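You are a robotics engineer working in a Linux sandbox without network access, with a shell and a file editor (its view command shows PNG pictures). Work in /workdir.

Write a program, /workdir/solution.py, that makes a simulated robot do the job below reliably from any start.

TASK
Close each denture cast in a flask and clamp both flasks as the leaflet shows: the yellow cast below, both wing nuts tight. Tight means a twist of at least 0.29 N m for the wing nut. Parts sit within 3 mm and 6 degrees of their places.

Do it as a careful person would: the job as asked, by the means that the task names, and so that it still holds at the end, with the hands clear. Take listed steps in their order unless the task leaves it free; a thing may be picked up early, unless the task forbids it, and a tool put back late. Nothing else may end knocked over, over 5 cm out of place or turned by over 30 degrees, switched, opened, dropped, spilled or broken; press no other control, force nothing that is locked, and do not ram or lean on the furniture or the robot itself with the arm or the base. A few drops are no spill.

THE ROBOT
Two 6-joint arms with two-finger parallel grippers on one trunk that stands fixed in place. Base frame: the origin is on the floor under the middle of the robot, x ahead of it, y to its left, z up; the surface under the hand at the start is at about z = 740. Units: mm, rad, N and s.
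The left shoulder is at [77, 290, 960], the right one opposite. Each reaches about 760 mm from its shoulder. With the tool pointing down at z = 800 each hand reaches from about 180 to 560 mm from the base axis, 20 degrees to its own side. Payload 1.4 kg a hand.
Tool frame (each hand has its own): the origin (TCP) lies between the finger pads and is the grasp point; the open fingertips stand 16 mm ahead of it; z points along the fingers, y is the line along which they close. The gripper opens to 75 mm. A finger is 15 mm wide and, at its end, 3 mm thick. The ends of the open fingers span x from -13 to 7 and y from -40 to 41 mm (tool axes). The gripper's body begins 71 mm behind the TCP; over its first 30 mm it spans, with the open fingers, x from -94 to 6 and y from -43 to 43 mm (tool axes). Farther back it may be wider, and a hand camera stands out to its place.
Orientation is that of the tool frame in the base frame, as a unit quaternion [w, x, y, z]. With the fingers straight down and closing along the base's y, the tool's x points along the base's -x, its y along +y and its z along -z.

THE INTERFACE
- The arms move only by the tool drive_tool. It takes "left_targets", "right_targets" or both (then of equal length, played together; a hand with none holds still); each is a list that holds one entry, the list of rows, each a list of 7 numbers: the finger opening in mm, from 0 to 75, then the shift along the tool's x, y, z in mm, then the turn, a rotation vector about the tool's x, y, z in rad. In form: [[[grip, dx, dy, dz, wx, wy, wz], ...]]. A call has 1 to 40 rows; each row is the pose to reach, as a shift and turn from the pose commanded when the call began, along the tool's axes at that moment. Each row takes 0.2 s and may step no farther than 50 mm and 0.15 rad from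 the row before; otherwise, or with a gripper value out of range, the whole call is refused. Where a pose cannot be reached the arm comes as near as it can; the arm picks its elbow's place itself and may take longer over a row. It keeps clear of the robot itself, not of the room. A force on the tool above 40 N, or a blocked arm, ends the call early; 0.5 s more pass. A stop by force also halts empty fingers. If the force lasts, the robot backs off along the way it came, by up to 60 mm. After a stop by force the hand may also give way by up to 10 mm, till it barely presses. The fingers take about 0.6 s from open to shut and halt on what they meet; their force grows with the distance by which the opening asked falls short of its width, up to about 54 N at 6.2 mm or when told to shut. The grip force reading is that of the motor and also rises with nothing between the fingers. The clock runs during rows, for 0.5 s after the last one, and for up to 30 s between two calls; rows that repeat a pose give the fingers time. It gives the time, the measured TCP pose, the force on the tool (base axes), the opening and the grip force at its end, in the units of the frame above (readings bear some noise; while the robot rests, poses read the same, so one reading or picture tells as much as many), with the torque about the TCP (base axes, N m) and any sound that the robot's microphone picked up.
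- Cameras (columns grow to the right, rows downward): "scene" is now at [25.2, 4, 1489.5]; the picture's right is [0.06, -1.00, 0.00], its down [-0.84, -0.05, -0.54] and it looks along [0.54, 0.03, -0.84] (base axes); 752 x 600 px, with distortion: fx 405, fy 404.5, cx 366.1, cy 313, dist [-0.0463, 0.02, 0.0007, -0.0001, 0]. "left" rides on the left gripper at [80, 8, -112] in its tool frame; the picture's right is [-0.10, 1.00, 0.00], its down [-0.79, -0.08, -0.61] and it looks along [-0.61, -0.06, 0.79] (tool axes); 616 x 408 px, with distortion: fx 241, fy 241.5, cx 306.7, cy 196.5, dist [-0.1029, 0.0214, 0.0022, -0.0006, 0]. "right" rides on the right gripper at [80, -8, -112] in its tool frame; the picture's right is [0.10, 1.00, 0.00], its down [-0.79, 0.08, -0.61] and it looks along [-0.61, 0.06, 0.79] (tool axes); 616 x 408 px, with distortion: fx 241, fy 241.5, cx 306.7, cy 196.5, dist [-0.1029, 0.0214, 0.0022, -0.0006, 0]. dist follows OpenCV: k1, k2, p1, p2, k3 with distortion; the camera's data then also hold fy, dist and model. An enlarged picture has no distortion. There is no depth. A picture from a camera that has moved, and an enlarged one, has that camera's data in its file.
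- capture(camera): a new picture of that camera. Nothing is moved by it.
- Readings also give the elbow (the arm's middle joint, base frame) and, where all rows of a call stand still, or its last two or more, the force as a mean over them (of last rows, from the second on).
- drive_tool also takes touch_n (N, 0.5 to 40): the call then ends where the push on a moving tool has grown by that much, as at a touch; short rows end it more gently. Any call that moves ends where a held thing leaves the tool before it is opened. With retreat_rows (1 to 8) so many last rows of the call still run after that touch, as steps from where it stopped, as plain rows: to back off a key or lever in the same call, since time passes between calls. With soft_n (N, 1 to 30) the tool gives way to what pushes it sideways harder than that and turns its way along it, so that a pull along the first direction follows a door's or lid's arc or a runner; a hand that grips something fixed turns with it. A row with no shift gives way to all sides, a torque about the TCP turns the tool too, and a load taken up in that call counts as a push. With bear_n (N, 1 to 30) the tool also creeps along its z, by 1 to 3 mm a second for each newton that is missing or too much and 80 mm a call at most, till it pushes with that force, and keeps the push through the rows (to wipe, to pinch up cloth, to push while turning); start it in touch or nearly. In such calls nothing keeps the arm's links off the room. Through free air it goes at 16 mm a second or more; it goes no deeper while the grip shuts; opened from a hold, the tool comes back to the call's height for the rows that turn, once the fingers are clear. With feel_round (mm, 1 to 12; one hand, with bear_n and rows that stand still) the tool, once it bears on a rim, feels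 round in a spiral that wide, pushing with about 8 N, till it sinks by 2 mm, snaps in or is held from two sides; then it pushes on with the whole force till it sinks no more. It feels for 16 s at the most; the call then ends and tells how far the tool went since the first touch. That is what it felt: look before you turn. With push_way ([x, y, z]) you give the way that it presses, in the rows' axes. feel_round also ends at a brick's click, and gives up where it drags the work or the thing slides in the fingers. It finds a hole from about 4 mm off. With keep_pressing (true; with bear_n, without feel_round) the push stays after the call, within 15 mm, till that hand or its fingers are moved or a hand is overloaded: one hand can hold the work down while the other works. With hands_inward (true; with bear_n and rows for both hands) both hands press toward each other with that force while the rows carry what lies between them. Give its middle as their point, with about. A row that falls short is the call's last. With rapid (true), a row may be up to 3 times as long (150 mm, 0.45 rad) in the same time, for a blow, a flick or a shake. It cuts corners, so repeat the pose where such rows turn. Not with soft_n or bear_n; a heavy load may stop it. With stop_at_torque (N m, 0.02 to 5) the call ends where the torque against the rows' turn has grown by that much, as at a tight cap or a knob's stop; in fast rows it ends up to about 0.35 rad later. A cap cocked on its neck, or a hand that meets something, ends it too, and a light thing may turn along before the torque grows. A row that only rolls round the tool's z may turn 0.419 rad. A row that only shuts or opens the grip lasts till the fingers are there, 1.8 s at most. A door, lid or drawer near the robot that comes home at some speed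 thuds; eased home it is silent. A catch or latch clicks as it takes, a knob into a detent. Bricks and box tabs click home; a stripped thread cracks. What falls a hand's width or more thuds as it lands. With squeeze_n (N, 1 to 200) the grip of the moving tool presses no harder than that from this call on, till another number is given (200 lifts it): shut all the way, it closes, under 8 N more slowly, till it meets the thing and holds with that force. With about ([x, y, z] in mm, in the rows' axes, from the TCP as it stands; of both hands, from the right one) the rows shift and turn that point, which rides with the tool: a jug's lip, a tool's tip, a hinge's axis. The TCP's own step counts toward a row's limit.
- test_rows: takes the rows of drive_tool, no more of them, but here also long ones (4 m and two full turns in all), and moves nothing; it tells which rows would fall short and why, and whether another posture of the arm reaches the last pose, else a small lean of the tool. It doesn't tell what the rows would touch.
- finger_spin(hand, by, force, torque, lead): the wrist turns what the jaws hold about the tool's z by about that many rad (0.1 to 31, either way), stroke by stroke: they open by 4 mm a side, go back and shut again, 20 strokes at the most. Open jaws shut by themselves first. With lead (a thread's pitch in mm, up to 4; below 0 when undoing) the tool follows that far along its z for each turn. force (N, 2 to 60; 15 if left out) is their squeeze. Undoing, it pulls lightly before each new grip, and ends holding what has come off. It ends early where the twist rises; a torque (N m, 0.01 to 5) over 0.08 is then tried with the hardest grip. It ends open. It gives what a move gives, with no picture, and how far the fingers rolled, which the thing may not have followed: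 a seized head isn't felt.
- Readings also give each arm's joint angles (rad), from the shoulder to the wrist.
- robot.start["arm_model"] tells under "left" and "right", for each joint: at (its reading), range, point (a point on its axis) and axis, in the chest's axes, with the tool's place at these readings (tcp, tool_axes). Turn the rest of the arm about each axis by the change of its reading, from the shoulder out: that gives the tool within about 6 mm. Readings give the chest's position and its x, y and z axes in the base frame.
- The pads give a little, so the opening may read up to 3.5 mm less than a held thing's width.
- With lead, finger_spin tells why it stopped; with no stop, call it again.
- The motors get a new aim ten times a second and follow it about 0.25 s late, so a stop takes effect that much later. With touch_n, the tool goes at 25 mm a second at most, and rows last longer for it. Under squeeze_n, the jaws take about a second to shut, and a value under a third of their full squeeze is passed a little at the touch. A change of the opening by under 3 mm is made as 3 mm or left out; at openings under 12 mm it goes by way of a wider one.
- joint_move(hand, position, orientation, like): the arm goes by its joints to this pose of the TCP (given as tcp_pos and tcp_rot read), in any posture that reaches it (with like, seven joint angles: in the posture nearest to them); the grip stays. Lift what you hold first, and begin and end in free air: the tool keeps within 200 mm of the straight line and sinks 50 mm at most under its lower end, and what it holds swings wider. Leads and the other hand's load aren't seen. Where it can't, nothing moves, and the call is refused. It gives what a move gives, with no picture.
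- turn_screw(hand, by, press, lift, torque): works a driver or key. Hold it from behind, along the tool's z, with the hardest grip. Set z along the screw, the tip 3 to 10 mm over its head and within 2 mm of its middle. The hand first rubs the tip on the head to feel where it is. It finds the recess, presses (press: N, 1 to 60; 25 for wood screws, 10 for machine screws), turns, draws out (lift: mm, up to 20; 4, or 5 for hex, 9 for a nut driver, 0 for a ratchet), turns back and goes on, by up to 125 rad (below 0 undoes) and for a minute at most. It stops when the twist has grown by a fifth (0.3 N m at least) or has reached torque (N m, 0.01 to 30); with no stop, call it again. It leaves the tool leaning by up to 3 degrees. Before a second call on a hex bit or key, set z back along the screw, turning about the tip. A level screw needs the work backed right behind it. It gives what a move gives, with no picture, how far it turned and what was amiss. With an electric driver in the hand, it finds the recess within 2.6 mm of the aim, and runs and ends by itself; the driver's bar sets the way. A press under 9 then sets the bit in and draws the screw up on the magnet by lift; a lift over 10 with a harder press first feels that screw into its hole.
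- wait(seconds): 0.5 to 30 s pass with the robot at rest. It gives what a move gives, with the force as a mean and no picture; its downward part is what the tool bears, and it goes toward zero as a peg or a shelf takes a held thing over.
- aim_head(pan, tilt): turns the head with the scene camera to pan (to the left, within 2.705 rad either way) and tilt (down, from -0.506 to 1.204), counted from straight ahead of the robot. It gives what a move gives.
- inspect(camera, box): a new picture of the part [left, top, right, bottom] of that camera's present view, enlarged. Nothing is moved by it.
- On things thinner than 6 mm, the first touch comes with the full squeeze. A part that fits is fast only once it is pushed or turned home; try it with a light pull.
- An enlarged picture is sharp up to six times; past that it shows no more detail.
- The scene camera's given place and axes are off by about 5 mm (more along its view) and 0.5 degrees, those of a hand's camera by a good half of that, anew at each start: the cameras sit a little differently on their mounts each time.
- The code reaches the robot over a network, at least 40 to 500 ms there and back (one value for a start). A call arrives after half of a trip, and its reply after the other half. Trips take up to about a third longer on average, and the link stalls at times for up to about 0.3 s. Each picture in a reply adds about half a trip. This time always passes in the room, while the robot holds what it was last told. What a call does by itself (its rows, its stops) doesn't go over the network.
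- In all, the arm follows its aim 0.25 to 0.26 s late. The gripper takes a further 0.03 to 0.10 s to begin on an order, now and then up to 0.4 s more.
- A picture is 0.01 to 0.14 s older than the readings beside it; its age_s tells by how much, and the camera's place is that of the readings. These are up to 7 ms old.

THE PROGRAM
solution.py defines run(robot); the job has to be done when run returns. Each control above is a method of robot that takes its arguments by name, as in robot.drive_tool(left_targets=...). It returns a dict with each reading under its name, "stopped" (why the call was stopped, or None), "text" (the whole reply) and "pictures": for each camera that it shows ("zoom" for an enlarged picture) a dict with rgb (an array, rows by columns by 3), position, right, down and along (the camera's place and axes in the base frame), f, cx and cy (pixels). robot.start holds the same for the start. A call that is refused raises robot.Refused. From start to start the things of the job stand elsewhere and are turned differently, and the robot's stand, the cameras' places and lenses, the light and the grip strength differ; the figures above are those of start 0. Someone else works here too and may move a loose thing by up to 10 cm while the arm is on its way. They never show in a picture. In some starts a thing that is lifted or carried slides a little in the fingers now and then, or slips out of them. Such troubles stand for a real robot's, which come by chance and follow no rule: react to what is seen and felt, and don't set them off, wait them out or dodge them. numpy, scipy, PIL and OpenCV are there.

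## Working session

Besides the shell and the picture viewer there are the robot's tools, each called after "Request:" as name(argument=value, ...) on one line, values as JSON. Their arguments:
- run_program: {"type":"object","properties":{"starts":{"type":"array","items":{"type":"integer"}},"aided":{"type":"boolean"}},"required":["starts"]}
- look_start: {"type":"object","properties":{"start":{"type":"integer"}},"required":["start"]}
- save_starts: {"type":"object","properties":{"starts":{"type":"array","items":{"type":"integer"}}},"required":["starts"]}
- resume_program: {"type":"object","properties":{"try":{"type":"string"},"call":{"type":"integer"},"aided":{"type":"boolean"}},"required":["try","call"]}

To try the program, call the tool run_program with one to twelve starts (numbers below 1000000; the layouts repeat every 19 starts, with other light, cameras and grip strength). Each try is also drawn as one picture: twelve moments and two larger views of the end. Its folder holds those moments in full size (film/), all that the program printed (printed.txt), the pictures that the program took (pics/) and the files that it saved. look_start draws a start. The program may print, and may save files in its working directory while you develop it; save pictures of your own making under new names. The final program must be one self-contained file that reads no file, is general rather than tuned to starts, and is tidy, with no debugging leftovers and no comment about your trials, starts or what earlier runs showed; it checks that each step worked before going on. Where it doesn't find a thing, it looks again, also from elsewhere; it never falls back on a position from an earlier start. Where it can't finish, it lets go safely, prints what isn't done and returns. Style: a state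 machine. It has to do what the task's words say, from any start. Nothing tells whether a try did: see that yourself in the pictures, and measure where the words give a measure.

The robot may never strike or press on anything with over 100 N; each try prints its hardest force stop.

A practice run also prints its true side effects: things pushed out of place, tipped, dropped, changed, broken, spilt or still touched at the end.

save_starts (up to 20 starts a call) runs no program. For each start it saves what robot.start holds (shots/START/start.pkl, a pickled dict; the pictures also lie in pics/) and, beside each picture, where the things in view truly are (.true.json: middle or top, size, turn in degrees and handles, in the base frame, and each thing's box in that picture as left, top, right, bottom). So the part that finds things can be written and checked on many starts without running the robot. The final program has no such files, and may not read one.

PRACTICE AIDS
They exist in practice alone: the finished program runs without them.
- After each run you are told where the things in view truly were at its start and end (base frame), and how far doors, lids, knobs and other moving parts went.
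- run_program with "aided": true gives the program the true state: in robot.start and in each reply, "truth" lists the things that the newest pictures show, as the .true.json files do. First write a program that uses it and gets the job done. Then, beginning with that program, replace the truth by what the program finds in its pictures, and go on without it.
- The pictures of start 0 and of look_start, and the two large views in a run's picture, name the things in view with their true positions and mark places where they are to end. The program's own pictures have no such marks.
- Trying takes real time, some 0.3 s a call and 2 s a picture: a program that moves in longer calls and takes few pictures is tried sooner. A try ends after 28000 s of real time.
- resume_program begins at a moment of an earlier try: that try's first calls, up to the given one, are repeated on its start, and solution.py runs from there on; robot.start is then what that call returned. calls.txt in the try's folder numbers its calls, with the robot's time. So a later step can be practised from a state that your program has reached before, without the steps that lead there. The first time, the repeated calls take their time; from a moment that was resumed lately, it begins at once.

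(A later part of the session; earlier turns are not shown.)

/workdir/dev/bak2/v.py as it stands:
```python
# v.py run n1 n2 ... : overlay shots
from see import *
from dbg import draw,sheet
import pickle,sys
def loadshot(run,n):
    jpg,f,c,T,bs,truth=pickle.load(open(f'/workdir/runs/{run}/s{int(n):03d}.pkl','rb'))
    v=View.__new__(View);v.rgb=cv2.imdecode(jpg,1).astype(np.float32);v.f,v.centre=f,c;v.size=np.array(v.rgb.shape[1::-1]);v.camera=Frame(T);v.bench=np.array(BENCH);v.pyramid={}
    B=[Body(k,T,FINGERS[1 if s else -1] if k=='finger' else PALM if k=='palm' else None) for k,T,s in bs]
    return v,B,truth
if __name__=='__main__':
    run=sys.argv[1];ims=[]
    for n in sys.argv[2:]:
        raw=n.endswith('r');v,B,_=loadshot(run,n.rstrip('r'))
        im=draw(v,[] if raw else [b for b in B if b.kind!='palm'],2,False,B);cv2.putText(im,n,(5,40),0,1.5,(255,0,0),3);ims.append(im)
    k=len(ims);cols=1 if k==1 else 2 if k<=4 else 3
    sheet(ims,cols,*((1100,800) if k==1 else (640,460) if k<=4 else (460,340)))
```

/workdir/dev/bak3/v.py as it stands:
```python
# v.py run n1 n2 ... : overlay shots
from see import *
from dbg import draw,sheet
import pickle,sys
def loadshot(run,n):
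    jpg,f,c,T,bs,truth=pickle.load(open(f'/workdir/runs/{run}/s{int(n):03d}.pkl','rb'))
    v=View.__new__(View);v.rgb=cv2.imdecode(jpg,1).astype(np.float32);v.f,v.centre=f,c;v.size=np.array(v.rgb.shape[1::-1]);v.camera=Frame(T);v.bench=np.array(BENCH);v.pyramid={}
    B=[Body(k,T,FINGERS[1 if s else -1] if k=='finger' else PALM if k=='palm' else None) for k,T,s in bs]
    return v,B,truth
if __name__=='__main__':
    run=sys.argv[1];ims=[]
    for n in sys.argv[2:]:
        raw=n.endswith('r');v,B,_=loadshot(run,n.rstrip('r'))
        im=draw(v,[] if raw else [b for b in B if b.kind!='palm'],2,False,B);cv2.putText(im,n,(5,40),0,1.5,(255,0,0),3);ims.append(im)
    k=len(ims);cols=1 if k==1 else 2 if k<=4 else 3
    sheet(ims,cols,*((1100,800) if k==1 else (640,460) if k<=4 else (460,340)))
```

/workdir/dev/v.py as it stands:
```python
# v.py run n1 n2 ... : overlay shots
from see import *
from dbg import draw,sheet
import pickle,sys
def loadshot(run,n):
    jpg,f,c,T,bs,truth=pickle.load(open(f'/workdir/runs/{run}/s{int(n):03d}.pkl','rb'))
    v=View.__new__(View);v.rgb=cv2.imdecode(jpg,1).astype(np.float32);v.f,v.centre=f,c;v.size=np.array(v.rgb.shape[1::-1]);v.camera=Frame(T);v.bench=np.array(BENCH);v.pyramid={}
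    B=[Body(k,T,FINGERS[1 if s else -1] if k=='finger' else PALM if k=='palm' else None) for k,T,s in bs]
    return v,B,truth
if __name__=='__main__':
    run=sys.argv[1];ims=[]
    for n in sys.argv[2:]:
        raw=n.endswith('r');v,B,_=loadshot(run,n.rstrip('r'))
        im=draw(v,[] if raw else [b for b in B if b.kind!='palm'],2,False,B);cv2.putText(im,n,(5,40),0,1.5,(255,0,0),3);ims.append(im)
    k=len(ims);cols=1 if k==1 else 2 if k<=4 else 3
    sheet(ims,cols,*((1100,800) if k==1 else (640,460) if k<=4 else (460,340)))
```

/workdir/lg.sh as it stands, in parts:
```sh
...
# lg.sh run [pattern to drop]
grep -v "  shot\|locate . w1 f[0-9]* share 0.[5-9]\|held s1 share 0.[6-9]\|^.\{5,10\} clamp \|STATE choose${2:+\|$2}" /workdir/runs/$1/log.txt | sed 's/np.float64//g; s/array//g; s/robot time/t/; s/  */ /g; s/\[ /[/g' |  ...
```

Request:
run_program(starts=[53,54,55,56,57,60,62,66,67,68,70,71], aided=true)

```text
start 53: the program ran to its end; ended at 1638 s after 826 calls; force stops 0; side effects: none; picture: runs/039_start53/film.png
truly, at the start (base frame, mm): flask clamp middle [476.0, -217.0, 838.0], turned -93.0 degrees; flask bottom middle [442.0, 190.0, 753.0], turned -5.0 degrees; yellow denture cast middle [313.0, -544.0, 753.0], turned 175.0 degrees; flask ring middle [302.0, 116.0, 756.0], turned -118.0 degrees; flask lid middle [335.0, -357.0, 745.0], turned -113.0 degrees; flask bottom middle [483.0, 24.0, 753.0], turned 21.0 degrees; blue denture cast middle [588.0, -446.0, 753.0], turned 13.0 degrees; flask ring middle [608.0, -9.0, 756.0], turned -99.0 degrees; flask lid middle [468.0, -377.0, 745.0], turned -97.0 degrees; pressure plate middle [353.0, -161.0, 745.0], turned 78.0 degrees; red yoke middle [606.0, -585.0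, 746.0], turned -104.0 degrees; green spring middle [558.0, 190.0, 755.0], turned -117.0 degrees; green spring middle [643.0, -244.0, 755.0], turned -49.0 degrees; wing nut middle [667.0, 93.0, 751.0], turned -103.0 degrees; wing nut middle [548.0, 260.0, 751.0], turned 37.0 degrees
truly, at the end (base frame, mm): flask clamp middle [341.0, -20.0, 838.0], turned -87.0 degrees; flask bottom middle [339.0, -19.0, 767.0], turned -87.0 degrees; flask ring middle [339.0, -19.0, 792.0], turned -86.0 degrees; flask lid middle [339.0, -20.0, 866.0], turned -87.0 degrees; flask bottom middle [339.0, -19.0, 826.0], turned -86.0 degrees; flask ring middle [339.0, -19.0, 851.0], turned -86.0 degrees; flask lid middle [338.0, -19.0, 807.0], turned -86.0 degrees; pressure plate middle [341.0, -19.0, 877.0], turned 93.0 degrees; red yoke middle [341.0, -20.0, 918.0], turned 93.0 degrees; green spring middle [336.0, 47.0, 897.0], turned -110.0 degrees; green spring middle [345.0, -89.0, 897.0], turned -4.0 degrees; wing nut middle [345.0, -88.0, 935.0], turned -143.0 degrees; wing nut middle [337.0, 48.0, 935.0], turned -77.0 degrees
wind: the nut does not show on its post
Both flasks are clamped and both wing nuts are tight.

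start 54: the program ran to its end; ended at 1657 s after 890 calls; force stops 0; side effects: none; picture: runs/039_start54/film.png
truly, at the start (base frame, mm): flask clamp middle [520.0, -179.0, 838.0], turned 3.0 degrees; flask bottom middle [290.0, 50.0, 753.0], turned 11.0 degrees; yellow denture cast middle [428.0, -553.0, 753.0], turned -137.0 degrees; flask ring middle [282.0, 194.0, 756.0], turned -145.0 degrees; flask lid middle [302.0, -357.0, 745.0], turned 176.0 degrees; flask bottom middle [433.0, 110.0, 753.0], turned 132.0 degrees; blue denture cast middle [321.0, -466.0, 753.0], turned 91.0 degrees; flask ring middle [632.0, 271.0, 756.0], turned -108.0 degrees; flask lid middle [460.0, -401.0, 745.0], turned -10.0 degrees; pressure plate middle [286.0, -196.0, 745.0], turned -67.0 degrees; red yoke middle [569.0, -377.0, 746.0], turned -83.0 degrees; green spring middle [373.0, -182.0, 755.0], turned 107.0 degrees; green spring middle [534.0, 231.0, 755.0], turned 72.0 degrees; wing nut middle [467.0, -47.0, 751.0], turned 21.0 degrees; wing nut middle [541.0, 146.0, 751.0], turned 72.0 degrees; leaflet middle [729.0, -137.0, 873.0], turned -89.0 degrees
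truly, at the end (base frame, mm): flask clamp middle [352.0, -5.0, 838.0], turned 88.0 degrees; flask bottom middle [352.0, -5.0, 767.0], turned 88.0 degrees; flask ring middle [352.0, -5.0, 792.0], turned 88.0 degrees; flask lid middle [353.0, -6.0, 866.0], turned 88.0 degrees; flask bottom middle [354.0, -5.0, 826.0], turned 88.0 degrees; flask ring middle [353.0, -5.0, 851.0], turned 88.0 degrees; flask lid middle [352.0, -5.0, 807.0], turned 88.0 degrees; pressure plate middle [352.0, -5.0, 877.0], turned -92.0 degrees; red yoke middle [351.0, -6.0, 918.0], turned 88.0 degrees; green spring middle [349.0, -74.0, 897.0], turned 50.0 degrees; green spring middle [353.0, 62.0, 897.0], turned 36.0 degrees; wing nut middle [354.0, 63.0, 935.0], turned 88.0 degrees; wing nut middle [350.0, -73.0, 935.0], turned 93.0 degrees
take: the ring is not where it was
take: stopped in row 6 (right hand): the held thing left the tool; the commanded pose is now the measured one
the blue cast has slipped out of the hand
Both flasks are clamped and both wing nuts are tight.

start 55: the program ran to its end; ended at 1901 s after 894 calls; force stops 0; side effects: none; picture: runs/039_start55/film.png
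truly, at the start (base frame, mm): flask clamp middle [481.0, -113.0, 838.0], turned 88.0 degrees; flask bottom middle [291.0, 54.0, 753.0], turned -165.0 degrees; yellow denture cast middle [309.0, -520.0, 753.0], turned -18.0 degrees; flask ring middle [317.0, 359.0, 756.0], turned -86.0 degrees; flask lid middle [293.0, -365.0, 745.0], turned -148.0 degrees; flask bottom middle [470.0, 181.0, 753.0], turned -14.0 degrees; blue denture cast middle [448.0, -431.0, 753.0], turned -142.0 degrees; flask ring middle [680.0, 213.0, 756.0], turned -99.0 degrees; flask lid middle [341.0, -185.0, 745.0], turned -62.0 degrees; pressure plate middle [289.0, -61.0, 745.0], turned 179.0 degrees; red yoke middle [640.0, -415.0, 746.0], turned -134.0 degrees; green spring middle [382.0, 151.0, 755.0], turned -127.0 degrees; green spring middle [602.0, -69.0, 755.0], turned 62.0 degrees; wing nut middle [572.0, 32.0, 751.0], turned -99.0 degrees; wing nut middle [466.0, 34.0, 751.0], turned -93.0 degrees
truly, at the end (base frame, mm): flask clamp middle [346.0, -7.0, 838.0], turned 93.0 degrees; flask bottom middle [347.0, -8.0, 826.0], turned 94.0 degrees; flask ring middle [347.0, -7.0, 792.0], turned 94.0 degrees; flask lid middle [347.0, -7.0, 807.0], turned 94.0 degrees; flask bottom middle [347.0, -7.0, 767.0], turned 93.0 degrees; flask ring middle [347.0, -8.0, 851.0], turned 94.0 degrees; flask lid middle [347.0, -8.0, 866.0], turned 94.0 degrees; pressure plate middle [346.0, -8.0, 877.0], turned -87.0 degrees; red yoke middle [346.0, -8.0, 918.0], turned -87.0 degrees; green spring middle [343.0, 61.0, 896.0], turned 148.0 degrees; green spring middle [350.0, -75.0, 897.0], turned -162.0 degrees; wing nut middle [350.0, -75.0, 935.0], turned -98.0 degrees; wing nut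 middle [342.0, 60.0, 935.0], turned 93.0 degrees
Both flasks are clamped and both wing nuts are tight.

start 56: the program ran to its end; ended at 1867 s after 846 calls; force stops 0; side effects: none; picture: runs/039_start56/film.png
truly, at the start (base frame, mm): flask clamp middle [486.0, -213.0, 838.0], turned 6.0 degrees; flask bottom middle [280.0, -4.0, 753.0], turned -90.0 degrees; yellow denture cast middle [283.0, -646.0, 753.0], turned 76.0 degrees; flask ring middle [278.0, 147.0, 756.0], turned -130.0 degrees; flask lid middle [263.0, -488.0, 745.0], turned -70.0 degrees; flask bottom middle [461.0, -20.0, 753.0], turned -56.0 degrees; blue denture cast middle [278.0, -355.0, 753.0], turned 5.0 degrees; flask ring middle [430.0, 156.0, 756.0], turned -88.0 degrees; flask lid middle [444.0, -442.0, 745.0], turned 115.0 degrees; pressure plate middle [327.0, -205.0, 745.0], turned -90.0 degrees; red yoke middle [568.0, -431.0, 746.0], turned 76.0 degrees; green spring middle [479.0, -315.0, 755.0], turned 0.0 degrees; green spring middle [435.0, -351.0, 755.0], turned 80.0 degrees; wing nut middle [561.0, 214.0, 751.0], turned 61.0 degrees; wing nut middle [580.0, 83.0, 751.0], turned -118.0 degrees
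truly, at the end (base frame, mm): flask clamp middle [341.0, -13.0, 838.0], turned 89.0 degrees; flask bottom middle [343.0, -13.0, 826.0], turned 89.0 degrees; flask ring middle [343.0, -13.0, 851.0], turned 89.0 degrees; flask lid middle [343.0, -14.0, 866.0], turned 89.0 degrees; flask bottom middle [341.0, -13.0, 767.0], turned 89.0 degrees; flask ring middle [341.0, -13.0, 792.0], turned 89.0 degrees; flask lid middle [340.0, -13.0, 807.0], turned 89.0 degrees; pressure plate middle [340.0, -12.0, 877.0], turned -91.0 degrees; red yoke middle [341.0, -13.0, 918.0], turned 89.0 degrees; green spring middle [342.0, 55.0, 897.0], turned 143.0 degrees; green spring middle [339.0, -81.0, 897.0], turned -146.0 degrees; wing nut middle [342.0, 55.0, 935.0], turned 138.0 degrees; wing nut middle [339.0, -81.0, 935.0], turned -156.0 degrees
take: the bottom is not where it was
survey: the arm fell short
set_down: stopped in row 9 (left hand): the held thing left the tool; the commanded pose is now the measured one
the ring has slipped out of the hand
put_on: stopped in row 7 (right hand): the held thing left the tool; the commanded pose is now the measured one
the lid has slipped out of the hand
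put_on: the bottom does not go on
Both flasks are clamped and both wing nuts are tight.

start 57: the program ran to its end; ended at 1724 s after 830 calls; force stops 0; side effects: none; picture: runs/039_start57/film.png
truly, at the start (base frame, mm): flask clamp middle [520.0, -22.0, 838.0], turned -52.0 degrees; flask bottom middle [315.0, 178.0, 753.0], turned -91.0 degrees; yellow denture cast middle [320.0, -368.0, 753.0], turned 177.0 degrees; flask ring middle [391.0, 390.0, 756.0], turned -94.0 degrees; flask lid middle [381.0, -210.0, 745.0], turned -53.0 degrees; flask bottom middle [520.0, 171.0, 753.0], turned 175.0 degrees; blue denture cast middle [420.0, -334.0, 753.0], turned 154.0 degrees; flask ring middle [554.0, 322.0, 756.0], turned 8.0 degrees; flask lid middle [578.0, -247.0, 745.0], turned 116.0 degrees; pressure plate middle [319.0, -7.0, 745.0], turned -76.0 degrees; red yoke middle [589.0, -383.0, 746.0], turned -33.0 degrees; green spring middle [653.0, 77.0, 755.0], turned -118.0 degrees; green spring middle [652.0, 147.0, 755.0], turned 157.0 degrees; wing nut middle [537.0, 427.0, 751.0], turned 130.0 degrees; wing nut middle [748.0, 287.0, 751.0], turned 156.0 degrees
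truly, at the end (base frame, mm): flask clamp middle [345.0, -10.0, 838.0], turned -89.0 degrees; flask bottom middle [343.0, -11.0, 767.0], turned -89.0 degrees; flask ring middle [344.0, -11.0, 851.0], turned -89.0 degrees; flask lid middle [342.0, -11.0, 807.0], turned -89.0 degrees; flask bottom middle [344.0, -11.0, 826.0], turned -89.0 degrees; flask ring middle [343.0, -11.0, 792.0], turned -89.0 degrees; flask lid middle [344.0, -11.0, 866.0], turned -90.0 degrees; pressure plate middle [345.0, -10.0, 877.0], turned -89.0 degrees; red yoke middle [345.0, -11.0, 918.0], turned 91.0 degrees; green spring middle [345.0, -79.0, 897.0], turned -170.0 degrees; green spring middle [344.0, 57.0, 896.0], turned 9.0 degrees; wing nut middle [344.0, 58.0, 935.0], turned -93.0 degrees; wing nut middle [346.0, -78.0, 935.0], turned 83.0 degrees; green cast middle [338.0, -850.0, 753.0], turned -84.0 degrees
take: stopped in row 6 (right hand): the held thing left the tool; the commanded pose is now the measured one
the lid has slipped out of the hand
Both flasks are clamped and both wing nuts are tight.

start 60: the program ran to its end; ended at 1957 s after 931 calls; force stops 0; side effects: none; picture: runs/039_start60/film.png
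truly, at the start (base frame, mm): flask clamp middle [481.0, -113.0, 838.0], turned -72.0 degrees; flask bottom middle [281.0, 140.0, 753.0], turned 59.0 degrees; yellow denture cast middle [343.0, -356.0, 753.0], turned 83.0 degrees; flask ring middle [540.0, 414.0, 756.0], turned 155.0 degrees; flask lid middle [308.0, -225.0, 745.0], turned -138.0 degrees; flask bottom middle [408.0, 78.0, 753.0], turned -95.0 degrees; blue denture cast middle [433.0, -455.0, 753.0], turned -65.0 degrees; flask ring middle [577.0, 240.0, 756.0], turned -98.0 degrees; flask lid middle [526.0, -289.0, 745.0], turned -84.0 degrees; pressure plate middle [301.0, -36.0, 745.0], turned -82.0 degrees; red yoke middle [575.0, -443.0, 746.0], turned -170.0 degrees; green spring middle [388.0, 224.0, 755.0], turned 17.0 degrees; green spring middle [346.0, 248.0, 755.0], turned 6.0 degrees; wing nut middle [545.0, 65.0, 751.0], turned 18.0 degrees; wing nut middle [341.0, 348.0, 751.0], turned -93.0 degrees; leaflet middle [696.0, -134.0, 873.0], turned -93.0 degrees
truly, at the end (base frame, mm): flask clamp middle [337.0, -26.0, 838.0], turned -87.0 degrees; flask bottom middle [281.0, 140.0, 753.0], turned 59.0 degrees; yellow denture cast middle [470.0, -151.0, 753.0], turned -27.0 degrees; flask ring middle [540.0, 414.0, 756.0], turned 155.0 degrees; flask lid middle [308.0, -225.0, 745.0], turned -138.0 degrees; flask bottom middle [335.0, -26.0, 767.0], turned -88.0 degrees; blue denture cast middle [433.0, -455.0, 753.0], turned -65.0 degrees; flask ring middle [577.0, 240.0, 756.0], turned -98.0 degrees; flask lid middle [526.0, -289.0, 745.0], turned -84.0 degrees; pressure plate middle [443.0, 254.0, 745.0], turned -52.0 degrees; red yoke middle [575.0, -443.0, 746.0], turned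 -170.0 degrees; green spring middle [388.0, 224.0, 755.0], turned 17.0 degrees; green spring middle [346.0, 248.0, 755.0], turned 6.0 degrees; wing nut middle [545.0, 65.0, 751.0], turned 18.0 degrees; wing nut middle [341.0, 348.0, 751.0], turned -93.0 degrees
set_down: stopped in row 6 (left hand): the held thing left the tool; the commanded pose is now the measured one
the bottom has slipped out of the hand
take: the yellow cast is not well in the hand
take: the yellow cast is not well in the hand
take: the yellow cast is not well in the hand
take: the yellow cast is not well in the hand
take: the yellow cast is not well in the hand
take: the yellow cast is not well in the hand
put_on: the yellow cast does not go on
put_on: the yellow cast does not go on
put_on: the yellow cast does not go on
take: the yellow cast is not well in the hand
take: the yellow cast is not well in the hand
take: the yellow cast is not well in the hand
take: the yellow cast is not well in the hand
put_on: the yellow cast does not go on
put_on: the yellow cast does not go on
put_on: the yellow cast does not go on
take: the yellow cast is not well in the hand
take: the yellow cast is not well in the hand
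take: the yellow cast is not well in the hand
put_on: the yellow cast does not go on
put_on: the yellow cast does not go on
put_on: the yellow cast does not go on
take: the yellow cast is not well in the hand
take: the yellow cast is not well in the hand
put_on: the yellow cast or its seat does not show
put_on: the yellow cast or its seat does not show
put_on: the yellow cast or its seat does not show
no yellow cast is within reach
no yellow cast is within reach
no yellow cast is within reach
no yellow cast is within reach
no yellow cast is within reach
Not done: the yellow cast is not on; the ring is not on; the lid is not on; the bottom is not on; the blue cast is not on; the ring is not on; the lid is not on; the plate is not on; the spring is not on; the spring is not on; the yoke is not on; the nut is not on; the nut is not on

start 62: the program ran to its end; ended at 1820 s after 950 calls; force stops 0; side effects: none; picture: runs/039_start62/film.png
truly, at the start (base frame, mm): flask clamp middle [536.0, -149.0, 838.0], turned 3.0 degrees; flask bottom middle [455.0, 353.0, 753.0], turned -87.0 degrees; yellow denture cast middle [353.0, -383.0, 753.0], turned -9.0 degrees; flask ring middle [380.0, 186.0, 756.0], turned 72.0 degrees; flask lid middle [333.0, -255.0, 745.0], turned -115.0 degrees; flask bottom middle [541.0, 108.0, 753.0], turned -65.0 degrees; blue denture cast middle [478.0, -451.0, 753.0], turned -159.0 degrees; flask ring middle [673.0, 288.0, 756.0], turned -13.0 degrees; flask lid middle [489.0, -290.0, 745.0], turned 13.0 degrees; pressure plate middle [324.0, -57.0, 745.0], turned 102.0 degrees; red yoke middle [616.0, -483.0, 746.0], turned -126.0 degrees; green spring middle [721.0, 108.0, 755.0], turned 60.0 degrees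; green spring middle [462.0, 1.0, 755.0], turned 11.0 degrees; wing nut middle [488.0, 207.0, 751.0], turned -164.0 degrees; wing nut middle [541.0, -43.0, 751.0], turned 60.0 degrees
truly, at the end (base frame, mm): flask clamp middle [354.0, -11.0, 838.0], turned 84.0 degrees; flask bottom middle [353.0, -9.0, 826.0], turned 84.0 degrees; flask ring middle [354.0, -11.0, 792.0], turned 84.0 degrees; flask lid middle [352.0, -9.0, 866.0], turned 84.0 degrees; flask bottom middle [354.0, -11.0, 767.0], turned 84.0 degrees; flask ring middle [353.0, -9.0, 851.0], turned 84.0 degrees; flask lid middle [353.0, -11.0, 807.0], turned 84.0 degrees; pressure plate middle [354.0, -12.0, 877.0], turned 83.0 degrees; red yoke middle [354.0, -11.0, 918.0], turned -96.0 degrees; green spring middle [347.0, -79.0, 897.0], turned 91.0 degrees; green spring middle [361.0, 57.0, 897.0], turned -160.0 degrees; wing nut middle [346.0, -79.0, 935.0], turned 4.0 degrees; wing nut middle [361.0, 56.0, 935.0], turned -27.0 degrees
set_down: stopped in row 4 (right hand): the arm was blocked; the commanded pose is now the measured one
Both flasks are clamped and both wing nuts are tight.

start 66: the program ran to its end; ended at 2224 s after 1100 calls; force stops 1, the hardest at 40 N; side effects: none; picture: runs/039_start66/film.png
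truly, at the start (base frame, mm): flask clamp middle [512.0, -38.0, 838.0], turned 104.0 degrees; flask bottom middle [300.0, 154.0, 753.0], turned -114.0 degrees; yellow denture cast middle [452.0, -445.0, 753.0], turned -47.0 degrees; flask ring middle [313.0, 379.0, 756.0], turned -145.0 degrees; flask lid middle [289.0, -186.0, 745.0], turned -157.0 degrees; flask bottom middle [462.0, 154.0, 753.0], turned 87.0 degrees; blue denture cast middle [322.0, -392.0, 753.0], turned -30.0 degrees; flask ring middle [499.0, 283.0, 756.0], turned 106.0 degrees; flask lid middle [438.0, -238.0, 745.0], turned 70.0 degrees; pressure plate middle [333.0, 27.0, 745.0], turned 6.0 degrees; red yoke middle [584.0, -299.0, 746.0], turned 42.0 degrees; green spring middle [400.0, 241.0, 755.0], turned 32.0 degrees; green spring middle [631.0, 314.0, 755.0], turned -82.0 degrees; wing nut middle [431.0, 389.0, 751.0], turned 126.0 degrees; wing nut middle [471.0, 458.0, 751.0], turned -10.0 degrees
truly, at the end (base frame, mm): flask clamp middle [354.0, -22.0, 838.0], turned 91.0 degrees; flask bottom middle [356.0, -22.0, 827.0], turned 91.0 degrees; flask ring middle [356.0, -22.0, 792.0], turned 91.0 degrees; flask lid middle [356.0, -23.0, 867.0], turned 91.0 degrees; flask bottom middle [356.0, -22.0, 767.0], turned 91.0 degrees; flask ring middle [356.0, -23.0, 851.0], turned 91.0 degrees; flask lid middle [356.0, -22.0, 808.0], turned 92.0 degrees; pressure plate middle [355.0, -22.0, 878.0], turned 90.0 degrees; red yoke middle [355.0, -23.0, 919.0], turned 91.0 degrees; green spring middle [353.0, 45.0, 900.0], turned 133.0 degrees; green spring middle [355.0, -91.0, 896.0], turned -79.0 degrees; wing nut middle [355.0, -91.0, 935.0], turned -35.0 degrees; wing nut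 middle [353.0, 46.0, 941.0], turned 39.0 degrees; green cast middle [288.0, -850.0, 753.0], turned -84.0 degrees
take: the plate has been moved
wind: stopped in row 3 (left hand): the held thing left the tool; the commanded pose is now the measured one
take: the nut is not well in the hand
wind: the fingers did not close on the nut
wind: the fingers did not close on the nut
wind: stopped in row 3 (left hand): the held thing left the tool; the commanded pose is now the measured one
wind: the fingers did not close on the nut
wind: the fingers did not close on the nut
wind: the fingers did not close on the nut
wind: the fingers did not close on the nut
wind: stopped in row 3 (left hand): the held thing left the tool; the commanded pose is now the measured one
wind: stopped in row 3 (left hand): the held thing left the tool; the commanded pose is now the measured one
wind: stopped in row 4 (left hand): the held thing left the tool; the commanded pose is now the measured one
wind: stopped in row 4 (left hand): the held thing left the tool; the commanded pose is now the measured one
wind: the fingers did not close on the nut
wind: the fingers did not close on the nut
wind: the fingers did not close on the nut
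wind: the fingers did not close on the nut
wind: the fingers did not close on the nut
wind: the fingers did not close on the nut
wind: stopped in row 1 (left hand): the force on the tool passed its limit at 40 N (the readings are from after the stop); the commanded pose is now the measured one
wind: the fingers did not close on the nut
wind: the fingers did not close on the nut
wind: the fingers did not close on the nut
wind: the fingers did not close on the nut
wind: the fingers did not close on the nut
wind: the fingers did not close on the nut
wind: the fingers did not close on the nut
wind: the fingers did not close on the nut
wind: the fingers did not close on the nut
wind: the fingers did not close on the nut
Not done: a wing nut is not tight

start 67: the program ran to its end; ended at 1846 s after 855 calls; force stops 0; side effects: none; picture: runs/039_start67/film.png
truly, at the start (base frame, mm): flask clamp middle [502.0, -58.0, 838.0], turned -90.0 degrees; flask bottom middle [391.0, 188.0, 753.0], turned -1.0 degrees; yellow denture cast middle [374.0, -378.0, 753.0], turned 72.0 degrees; flask ring middle [386.0, 369.0, 756.0], turned -147.0 degrees; flask lid middle [375.0, -196.0, 745.0], turned -84.0 degrees; flask bottom middle [552.0, 118.0, 753.0], turned 163.0 degrees; blue denture cast middle [578.0, -474.0, 753.0], turned -50.0 degrees; flask ring middle [580.0, 344.0, 756.0], turned -134.0 degrees; flask lid middle [520.0, -305.0, 745.0], turned 94.0 degrees; pressure plate middle [380.0, 31.0, 745.0], turned 97.0 degrees; red yoke middle [691.0, -375.0, 746.0], turned -74.0 degrees; green spring middle [573.0, -210.0, 755.0], turned -44.0 degrees; green spring middle [480.0, 229.0, 755.0], turned -93.0 degrees; wing nut middle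 [607.0, -26.0, 751.0], turned 142.0 degrees; wing nut middle [622.0, 225.0, 751.0], turned -40.0 degrees
truly, at the end (base frame, mm): flask clamp middle [360.0, 0.0, 838.0], turned -89.0 degrees; flask bottom middle [358.0, 1.0, 767.0], turned -88.0 degrees; flask ring middle [358.0, 1.0, 792.0], turned -88.0 degrees; flask lid middle [357.0, 1.0, 807.0], turned -88.0 degrees; flask bottom middle [357.0, 0.0, 826.0], turned -88.0 degrees; flask ring middle [357.0, 0.0, 851.0], turned -88.0 degrees; flask lid middle [358.0, 0.0, 866.0], turned -88.0 degrees; pressure plate middle [360.0, 0.0, 877.0], turned 92.0 degrees; red yoke middle [360.0, -1.0, 918.0], turned 92.0 degrees; green spring middle [361.0, -69.0, 897.0], turned 0.0 degrees; green spring middle [358.0, 68.0, 897.0], turned 133.0 degrees; wing nut middle [362.0, -68.0, 935.0], turned -119.0 degrees; wing nut middle [358.0, 68.0, 935.0], turned -45.0 degrees
take: the yellow cast is not where it was
Both flasks are clamped and both wing nuts are tight.

start 68: the program ran to its end; ended at 1516 s after 810 calls; force stops 0; side effects: none; picture: runs/039_start68/film.png
truly, at the start (base frame, mm): flask clamp middle [476.0, -45.0, 838.0], turned -89.0 degrees; flask bottom middle [336.0, 217.0, 753.0], turned -173.0 degrees; yellow denture cast middle [327.0, -406.0, 753.0], turned -105.0 degrees; flask ring middle [314.0, 383.0, 756.0], turned 137.0 degrees; flask lid middle [323.0, -169.0, 745.0], turned -74.0 degrees; flask bottom middle [575.0, 116.0, 753.0], turned 171.0 degrees; blue denture cast middle [460.0, -378.0, 753.0], turned -105.0 degrees; flask ring middle [498.0, 284.0, 756.0], turned -79.0 degrees; flask lid middle [461.0, -238.0, 745.0], turned 168.0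 degrees; pressure plate middle [361.0, 60.0, 745.0], turned -80.0 degrees; red yoke middle [632.0, -344.0, 746.0], turned 67.0 degrees; green spring middle [603.0, -118.0, 755.0], turned 128.0 degrees; green spring middle [672.0, 218.0, 755.0], turned -146.0 degrees; wing nut middle [647.0, -86.0, 751.0], turned 93.0 degrees; wing nut middle [615.0, 419.0, 751.0], turned 131.0 degrees
truly, at the end (base frame, mm): flask clamp middle [347.0, -2.0, 838.0], turned -88.0 degrees; flask bottom middle [345.0, -1.0, 767.0], turned -89.0 degrees; flask ring middle [345.0, -1.0, 792.0], turned -89.0 degrees; flask lid middle [344.0, -1.0, 807.0], turned -88.0 degrees; flask bottom middle [346.0, -2.0, 826.0], turned -88.0 degrees; flask ring middle [346.0, -2.0, 851.0], turned -88.0 degrees; flask lid middle [345.0, -2.0, 866.0], turned -88.0 degrees; pressure plate middle [347.0, -1.0, 877.0], turned -88.0 degrees; red yoke middle [348.0, -1.0, 918.0], turned 92.0 degrees; green spring middle [349.0, -70.0, 897.0], turned 179.0 degrees; green spring middle [345.0, 66.0, 897.0], turned 172.0 degrees; wing nut middle [349.0, -70.0, 935.0], turned 17.0 degrees; wing nut middle [345.0, 66.0, 935.0], turned 47.0 degrees; green cast middle [339.0, -850.0, 753.0], turned -84.0 degrees
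wind: stopped in row 8 (left hand): the torque grew by the amount asked; the commanded pose is now the measured one
Both flasks are clamped and both wing nuts are tight.

start 70: the program ran to its end; ended at 1887 s after 957 calls; force stops 0; side effects: none; picture: runs/039_start70/film.png
truly, at the start (base frame, mm): flask clamp middle [553.0, -92.0, 838.0], turned -10.0 degrees; flask bottom middle [393.0, 138.0, 753.0], turned -73.0 degrees; yellow denture cast middle [444.0, -307.0, 753.0], turned 62.0 degrees; flask ring middle [387.0, 264.0, 756.0], turned -87.0 degrees; flask lid middle [387.0, -191.0, 745.0], turned -82.0 degrees; flask bottom middle [635.0, 315.0, 753.0], turned -88.0 degrees; blue denture cast middle [500.0, -441.0, 753.0], turned -15.0 degrees; flask ring middle [515.0, 405.0, 756.0], turned 95.0 degrees; flask lid middle [622.0, -429.0, 745.0], turned 28.0 degrees; pressure plate middle [378.0, -35.0, 745.0], turned -102.0 degrees; red yoke middle [682.0, -330.0, 746.0], turned -176.0 degrees; green spring middle [426.0, 398.0, 755.0], turned 30.0 degrees; green spring middle [502.0, 239.0, 755.0], turned 133.0 degrees; wing nut middle [756.0, 293.0, 751.0], turned 5.0 degrees; wing nut middle [501.0, 34.0, 751.0], turned 4.0 degrees
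truly, at the end (base frame, mm): flask clamp middle [360.0, -5.0, 838.0], turned -90.0 degrees; flask bottom middle [358.0, -4.0, 767.0], turned -90.0 degrees; flask ring middle [359.0, -5.0, 851.0], turned -89.0 degrees; flask lid middle [358.0, -4.0, 807.0], turned -90.0 degrees; flask bottom middle [359.0, -5.0, 826.0], turned -90.0 degrees; flask ring middle [358.0, -4.0, 792.0], turned -89.0 degrees; flask lid middle [359.0, -5.0, 866.0], turned -89.0 degrees; pressure plate middle [360.0, -5.0, 877.0], turned -90.0 degrees; red yoke middle [360.0, -5.0, 918.0], turned -90.0 degrees; green spring middle [360.0, 63.0, 896.0], turned 33.0 degrees; green spring middle [359.0, -73.0, 897.0], turned -99.0 degrees; wing nut middle [360.0, -73.0, 935.0], turned 92.0 degrees; wing nut middle [360.0, 63.0, 935.0], turned -77.0 degrees
set_down: stopped in row 8 (left hand): the held thing left the tool; the commanded pose is now the measured one
the bottom has slipped out of the hand
Both flasks are clamped and both wing nuts are tight.

start 71: the program ran to its end; ended at 1672 s after 904 calls; force stops 0; side effects: none; picture: runs/039_start71/film.png
truly, at the start (base frame, mm): flask clamp middle [485.0, -212.0, 838.0], turned -87.0 degrees; flask bottom middle [319.0, 5.0, 753.0], turned -138.0 degrees; yellow denture cast middle [353.0, -507.0, 753.0], turned 43.0 degrees; flask ring middle [318.0, 170.0, 756.0], turned -117.0 degrees; flask lid middle [315.0, -367.0, 745.0], turned 3.0 degrees; flask bottom middle [486.0, 30.0, 753.0], turned 146.0 degrees; blue denture cast middle [490.0, -540.0, 753.0], turned 12.0 degrees; flask ring middle [513.0, 204.0, 756.0], turned 93.0 degrees; flask lid middle [494.0, -387.0, 745.0], turned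 162.0 degrees; pressure plate middle [334.0, -195.0, 745.0], turned -126.0 degrees; red yoke middle [617.0, -531.0, 746.0], turned -136.0 degrees; green spring middle [550.0, -65.0, 755.0], turned -88.0 degrees; green spring middle [626.0, -78.0, 755.0], turned -94.0 degrees; wing nut middle [630.0, -126.0, 751.0], turned -20.0 degrees; wing nut middle [723.0, 182.0, 751.0], turned 87.0 degrees
truly, at the end (base frame, mm): flask clamp middle [334.0, -24.0, 838.0], turned -89.0 degrees; flask bottom middle [331.0, -23.0, 767.0], turned -89.0 degrees; flask ring middle [331.0, -23.0, 792.0], turned -89.0 degrees; flask lid middle [332.0, -24.0, 866.0], turned -89.0 degrees; flask bottom middle [332.0, -24.0, 826.0], turned -88.0 degrees; flask ring middle [332.0, -24.0, 851.0], turned -89.0 degrees; flask lid middle [331.0, -23.0, 807.0], turned -89.0 degrees; pressure plate middle [334.0, -23.0, 877.0], turned -90.0 degrees; red yoke middle [334.0, -24.0, 918.0], turned -89.0 degrees; green spring middle [335.0, -92.0, 897.0], turned -85.0 degrees; green spring middle [332.0, 45.0, 897.0], turned -141.0 degrees; wing nut middle [335.0, -92.0, 935.0], turned 25.0 degrees; wing nut middle [333.0, 44.0, 935.0], turned 157.0 degrees
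put_on: stopped in row 21 (right hand): the held thing left the tool; the commanded pose is now the measured one
the yoke has slipped out of the hand
Both flasks are clamped and both wing nuts are tight.
```

```bash
cd /workdir; grep -n "MOVE\|TROUBLE\|gripped\|held s\|at grasp\|shot.*fit" runs/039_start60/log.txt | sed 's/np.float64//g; s/array//g; s/  */ /g' | sed -n '20,100p' | cut -c1-150
```

```text
142: 374 c94 held s1 share 0.86 seen 286 [ 1.8 -0.8 -0.3 0.1 -0.3 -2.7]
143: 374 c94 shot 30 fit
151: 427 c99 held s1 share 0.77 seen 280 [ 0.5 0.5 -0.3 0.2 -0.0 2.2]
152: 427 c99 shot 33 fit
157: 432 c101 held s1 share 0.77 seen 281 [-0.1 -0.1 -0.1 -0.0 0.0 0.1]
158: 432 c101 shot 35 fit
163: 439 c103 held s1 share 0.81 seen 275 [ 0.2 -0.1 0.4 -0.4 -0.3 0.1]
164: 439 c103 shot 37 fit
172: 446 c107 shot 39 fit
176: 446 c107 MOVE ('yellow cast', 'right', (5.3), 'p', 0, ([ 348.0, -361.0]), ([ 390.0, -349.0]))
187: 470 c116 at grasp [-0.6 -0.8 -0.5 -0.2 -0.3 0.2]
188: 471 c117 gripped yellow cast 65.3 of 61 force 23.1
192: 477 c121 TROUBLE Trouble('the yellow cast is not well in the hand')
202: 490 c125 MOVE ('yellow cast', 'right', (6.2), 'p', 0, ([ 349.0, -359.0]), ([ 390.0, -349.0]))
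212: 502 c131 at grasp [ 0.2 0.1 0.6 0.1 -0.2 0.3]
213: 503 c132 gripped yellow cast 65.3 of 61 force 22.4
217: 510 c136 TROUBLE Trouble('the yellow cast is not well in the hand')
227: 519 c140 MOVE ('yellow cast', 'right', (6.7), 'p', 0, ([ 351.0, -356.0]), ([ 390.0, -351.0]))
237: 533 c146 at grasp [-0.4 -0.9 0.0 -0.0 0.4 0.1]
238: 535 c147 gripped yellow cast 57.1 of 48 force 23.3
242: 541 c151 TROUBLE Trouble('the yellow cast is not well in the hand')
252: 550 c155 MOVE ('yellow cast', 'right', (6.7), 'p', 0, ([ 355.0, -356.0]), ([ 391.0, -349.0]))
261: 563 c161 at grasp [-0.7 -0.2 0.7 -0.0 -0.4 -0.0]
262: 564 c162 gripped yellow cast 57.3 of 48 force 25.0
266: 571 c166 TROUBLE Trouble('the yellow cast is not well in the hand')
276: 582 c171 MOVE ('yellow cast', 'right', (6.8), 'p', 30, ([ 355.0, -356.0]), ([ 390.0, -351.0]))
287: 595 c178 at grasp [-0.1 -0.7 0.5 -0.2 0.1 -0.3]
288: 596 c179 gripped yellow cast 62.2 of 61 force 22.7
290: 601 c181 held s1 share 0.40 seen 126 [ 1.3 2.8 0.5 1.3 -1.2 0.2]
291: 601 c181 held s2.5 share 0.45 seen 124 [ 1.6 2.4 0.3 0.4 -0.9 -1.0]
292: 601 c181 held s5 share 0.46 seen 124 [ 1.6 2.2 0.4 -0.1 -1.3 -1.8]
293: 601 c181 shot 66 fit
305: 625 c189 MOVE ('yellow cast', 'right', (3.0), 'p', 0, ([ 389.0, -351.0]), True)
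316: 640 c197 at grasp [-0.4 0.6 -0.1 -0.3 -0.6 -0.4]
317: 642 c198 gripped yellow cast 65.3 of 61 force 23.0
321: 647 c202 TROUBLE Trouble('the yellow cast is not well in the hand')
331: 657 c206 MOVE ('yellow cast', 'right', (4.0), 'p', 0, ([ 393.0, -352.0]), True)
341: 669 c212 at grasp [-0.4 -1.2 -0.2 0.0 0.1 0.1]
342: 670 c213 gripped yellow cast 65.3 of 61 force 23.1
346: 675 c217 TROUBLE Trouble('the yellow cast is not well in the hand')
356: 684 c221 MOVE ('yellow cast', 'right', (5.0), 'p', 0, ([ 395.0, -352.0]), True)
366: 695 c227 at grasp [-0.2 0.9 -0.6 -0.2 -0.2 0.4]
367: 697 c228 gripped yellow cast 64.9 of 61 force 22.0
369: 701 c230 held s1 share 0.74 seen 203 [ 2.9 0.5 0.2 0.1 -0.4 1.6]
370: 701 c230 shot 83 fit
378: 724 c234 held s1 share 0.78 seen 203 [-0.1 -0.1 0.2 -0.3 -0.2 0.2]
379: 724 c234 shot 86 fit
384: 727 c236 held s1 share 0.79 seen 201 [-0.0 -0.0 0.1 -0.1 -0.1 0.0]
385: 727 c236 shot 88 fit
390: 731 c238 held s1 share 0.79 seen 202 [ 0.1 0.1 -0.0 0.1 -0.1 0.1]
391: 731 c238 shot 90 fit
396: 735 c240 held s1 share 0.79 seen 204 [-1.2 -0.1 -0.3 -0.3 -0.1 2.0]
397: 735 c240 shot 92 fit
402: 739 c242 held s1 share 0.79 seen 197 [-0.1 0.0 0.1 -0.0 0.0 0.1]
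403: 739 c242 shot 94 fit
408: 745 c244 held s1 share 0.76 seen 204 [ 0.0 0.1 -0.1 0.1 -0.1 0.0]
409: 745 c244 shot 96 fit
414: 749 c246 held s1 share 0.78 seen 204 [-0.1 -0.1 0.1 -0.1 0.1 0.1]
415: 749 c246 shot 98 fit
420: 753 c248 held s1 share 0.78 seen 205 [ 0.0 0.0 0.0 0.1 0.0 -0.0]
421: 753 c248 shot 100 fit
426: 757 c250 held s1 share 0.79 seen 205 [ 0.0 -0.0 -0.0 0.0 0.0 -0.0]
427: 757 c250 shot 102 fit
432: 761 c252 held s1 share 0.79 seen 204 [-0.0 -0.0 0.0 -0.0 0.1 0.0]
433: 761 c252 shot 104 fit
438: 767 c254 held s1 share 0.75 seen 203 [-0.2 0.1 0.3 0.1 0.1 0.1]
439: 767 c254 shot 106 fit
444: 772 c256 held s1 share 0.79 seen 203 [ 0.2 -0.1 -0.3 -0.1 -0.2 0.1]
445: 772 c256 shot 108 fit
450: 777 c258 held s1 share 0.77 seen 203 [-0.1 -0.0 0.1 -0.1 0.3 -0.1]
451: 777 c258 shot 110 fit
456: 782 c260 held s1 share 0.77 seen 205 [ 0.1 0.0 -0.1 0.1 -0.1 0.0]
457: 782 c260 shot 112 fit
462: 786 c262 held s1 share 0.79 seen 205 [ 0.0 -0.0 -0.0 -0.0 -0.1 0.0]
463: 786 c262 shot 114 fit
468: 789 c264 held s1 share 0.78 seen 206 [ 0.0 0.0 0.0 -0.0 -0.1 0.0]
469: 789 c264 shot 116 fit
474: 795 c266 held s1 share 0.76 seen 202 [ 0.1 -0.0 -0.1 -0.0 -0.2 -0.0]
475: 795 c266 shot 118 fit
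480: 801 c268 held s1 share 0.77 seen 204 [-0.0 -0.0 -0.1 -0.0 0.3 0.0]
481: 801 c268 shot 120 fit
```

```bash
cd /workdir/dev; sed -n '176,192p' ../runs/039_start60/log.txt | cut -c1-140; grep -h "gripped.*cast" ../runs/039_*/log.txt | awk '{print $4,$6,$8}' | sort | uniq -c | sort -k2,3 | tr '\n' ';'; python3 v.py 039_start60 41r 41 83r 83 92r 92
```

```text
 446 c107 MOVE ('yellow cast', 'right', np.float64(5.3), 'p', 0, array([ 348.0, -361.0]), array([ 390.0, -349.0]))
 446 c107 STATE take robot time 279.4
 458 c110   f l n34 [ 3.3 -9.2  2.7 -1.1 -9.2 -4.9] mm [ 0.0 -0.9  1.6] None [-0.1 -0.1  0.2]
 461 c111   f r n13 [-3.7 13.0  3.1 -2.4  1.3  4.1] mm [-2.2 -0.6 -4.0] None [ 1.1  0.0 -0.6]
 463 c112   locate r w1 f241 share 0.79 seen 740 [ 3.6  2.9  9.3  0.1 -0.5 -0.5]
 463 c112   shot 40 around
 465 c113   f r n9 [-2.1  0.5  4.1 -3.1 -6.0  1.2] mm [-1.2 -1.4 -0.8] None [ 0.0 -0.6  0.7]
 467 c114   locate r w1 f928 share 0.77 seen 157 [-1.5  1.9  0.8 -0.2 -0.0 -0.1]
 467 c114   shot 41 at
 468 c115   f r n1 [ 0.1 -0.5  0.2  1.9 -1.5 -3.5] mm [-0.5  0.0  0.2] None [-0.8  0.7  0.2]
 470 c116   f r n6 [-3.9 -3.4  1.3 -2.7  2.9  1.2] mm [ 0.6 -0.7  0.6] None [-1.4 -0.1 -0.3]
 470 c116 at grasp [-0.6 -0.8 -0.5 -0.2 -0.3  0.2]
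 471 c117 gripped yellow cast 65.3 of 61 force 23.1
 476 c120   f r n7 [-0.9  5.9  1.1 -6.6  0.4  1.4] mm [ 0.2 -0.3 -2.0] None [ 1.0  0.1 -1.0]
 477 c121   locate r w1 f241 share 0.80 seen 517 [-0.1 -0.4  0.2  0.2 -0.2  0.1]
 477 c121   shot 42 around
 477 c121 TROUBLE Trouble('the yellow cast is not well in the hand')
      1 blue 60.3 61;      5 blue 60.4 61;      7 blue 60.5 61;      2 blue 60.6 61;      1 blue 60.7 61;      1 yellow 57.1 48;      1 yellow 57.3 48;      4 yellow 60.4 61;      6 yellow 60.5 61;      2 yellow 60.6 61;      2 yellow 60.7 61;      1 yellow 60.8 61;      1 yellow 61.0 61;      1 yellow 61.4 61;      1 yellow 62.2 61;      2 yellow 64.9 61;      1 yellow 65.1 61;     12 yellow 65.3 61;
```

View /workdir/m1.png

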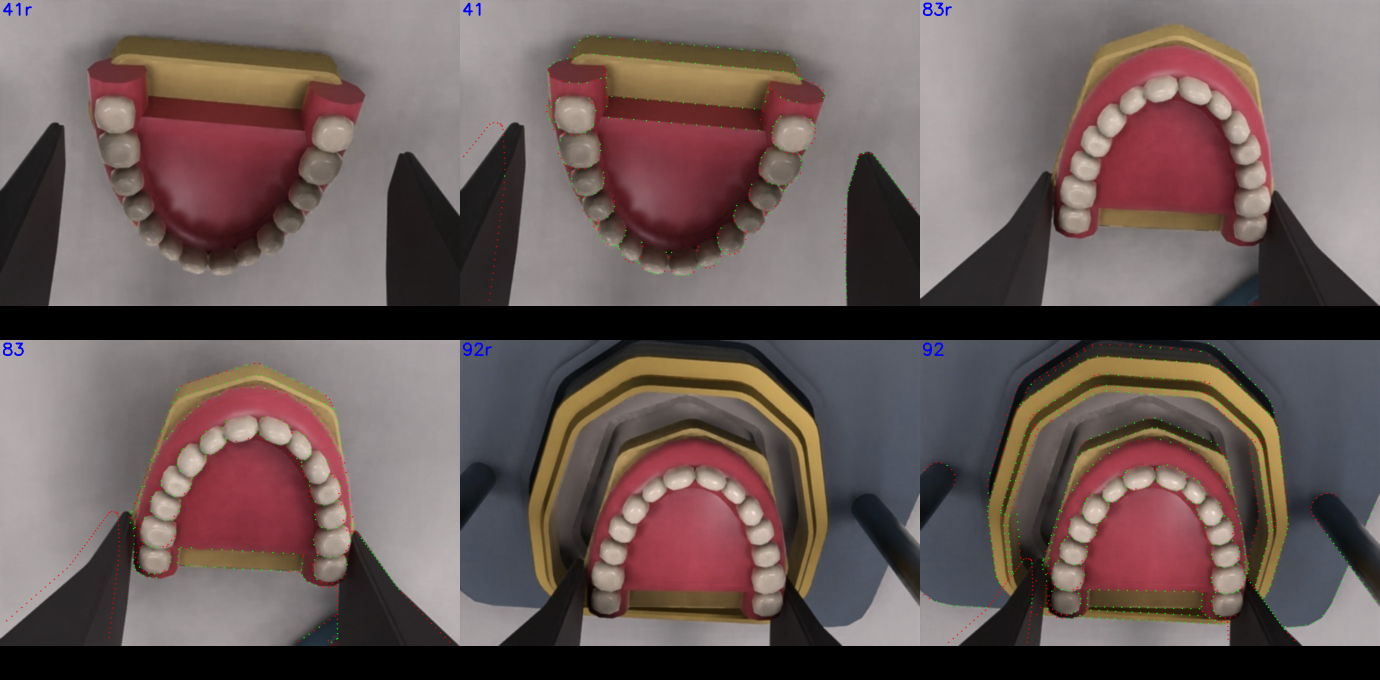

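```bash
cd /workdir/dev; grep -H "calibrate" ../runs/039_*/log.txt | sed 's/np.float64//g; s/..\/runs\///' | cut -c1-150; grep "gripped\|posts" ../runs/039_start60/log.txt | head -6; head -8 ../runs/039_start60/log.txt | cut -c1-100; python3 v.py 039_start60 1 2 2r 40
```

```text
039_start53/log.txt:   3 c3 calibrate [-0.4  0.3  5.8 -0.2  0.2  0.1] ((0.8936149102236365), (116.66380963664749))
039_start53/log.txt:   5 c4 calibrate [ 3.6 -0.6 -5.9  0.0  0.1 -0.0] ((0.806491159752181), (134.17564745767936))
039_start54/log.txt:   3 c3 calibrate [ 0.8  1.0  2.5 -0.2  0.1  0.1] ((0.9019319243943541), (120.85985765076668))
039_start54/log.txt:   4 c4 calibrate [ 0.2 -1.3  2.1  0.0  0.1  0.1] ((0.8826501521935338), (121.90642447688631))
039_start55/log.txt:   3 c3 calibrate [ 2.7 -0.3 -1.3 -0.2  0.1  0.1] ((0.8866253171138517), (128.2222474997031))
039_start55/log.txt:   5 c4 calibrate [-2.1 -2.2  1.4  0.2  0.0 -0.0] ((0.8916772752324398), (123.40575967986825))
039_start56/log.txt:   3 c3 calibrate [-4.2  1.7  2.2 -0.2  0.0 -0.0] ((0.8788634648555299), (124.31269951800381))
039_start56/log.txt:   5 c4 calibrate [-3.0 -0.5  0.8  0.2  0.0 -0.1] ((0.8677776396526569), (126.24355130301555))
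039_start57/log.txt:   4 c3 calibrate [ 1.0  2.6 -0.1 -0.1  0.1 -0.1] ((0.9105932979380972), (126.23425501886555))
039_start57/log.txt:   5 c4 calibrate [-1.6  1.6  0.9  0.2  0.0 -0.2] ((0.8557621725523359), (125.39432752893222))
039_start60/log.txt:   4 c3 calibrate [ 1.7 -1.6  3.6  0.1  0.1 -0.0] ((0.866487278389102), (121.43072619858155))
039_start60/log.txt:   6 c4 calibrate [-0.8 -3.3 -0.1  0.1 -0.0  0.1] ((0.4418573966336697), (126.2535604886644))
039_start62/log.txt:   2 c3 calibrate [ 2.3 -0.2 -1.5 -0.1  0.1  0.1] ((0.9027847813221355), (127.11695635562106))
039_start62/log.txt:   3 c4 calibrate [-1.7 -1.5  2.8  0.2  0.1 -0.0] ((0.9005713493334191), (120.86253902764028))
039_start66/log.txt:   3 c3 calibrate [ 2.3  0.5  0.8 -0.1  0.1  0.1] ((0.45992692168155136), (124.80787262740438))
039_start66/log.txt:   5 c4 calibrate [ 1.4  0.1  2.5 -0.1  0.1  0.0] ((0.8537748541719726), (121.31741278753596))
039_start67/log.txt:   3 c3 calibrate [-3.5 -2.0  4.8  0.1  0.1 -0.0] ((0.8823047680464429), (120.19193643253226))
039_start67/log.txt:   4 c4 calibrate [ 0.3  2.1 -1.0 -0.0  0.1 -0.1] ((0.8774961025276448), (127.34332400641057))
039_start68/log.txt:   2 c3 calibrate [ 1.7 -1.0 -0.9  0.1  0.1 -0.0] ((0.8853132042766438), (127.23741036346988))
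039_start68/log.txt:   3 c4 calibrate [ 1.3 -0.2 -1.9  0.2  0.1 -0.1] ((0.8900946775918259), (128.96895220861515))
039_start70/log.txt:   3 c3 calibrate [ 0.9 -3.0  2.5  0.1  0.1  0.0] ((0.8837570564128348), (122.06093580314038))
039_start70/log.txt:   4 c4 calibrate [ 1.2 -1.1  0.9  0.1  0.1  0.0] ((0.9107192520601358), (123.78887885126424))
039_start71/log.txt:   2 c3 calibrate [-2.4 -0.1  4.9 -0.2  0.1  0.1] ((0.9064253420872826), (119.22059289144468))
039_start71/log.txt:   3 c4 calibrate [-3.2 -0.6  3.3  0.3  0.0 -0.2] ((0.8553757225979843), (120.94589450628851))
  93 c19 gripped plate 47.8 of 48 force 51.6
 149 c35 gripped bottom 7.1 of 7.1 force 51.3
 229 c54 posts [7.7, 7.1]
 301 c74 gripped bottom 7.1 of 7.1 force 51.1
 369 c92 gripped bottom 7.8 of 7.1 force 51.1
 471 c117 gripped yellow cast 65.3 of 61 force 23.1
   2 c2 STATE begin robot time 2.0
   4 c3 calibrate [ 1.7 -1.6  3.6  0.1  0.1 -0.0] (np.float64(0.866487278389102), np.float64(121.430
   4 c3   shot 1 fingers
   6 c4 calibrate [-0.8 -3.3 -0.1  0.1 -0.0  0.1] (np.float64(0.4418573966336697), np.float64(126.25
   6 c4   shot 2 fingers
  11 c5   f l n19 [ 0.7  2.2 -6.6  7.2  0.6  4.9] mm [-0.2 -0.2  1.1] None [0.9 0.2 0.3]
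  11 c5   f r n19 [  2.8  -1.5   0.1   7.7 -10.3   3.0] mm [-1.8  1.4  0.1] None [-0.2  0.1  0.9]
  11 c5 STATE survey robot time 8.3
```

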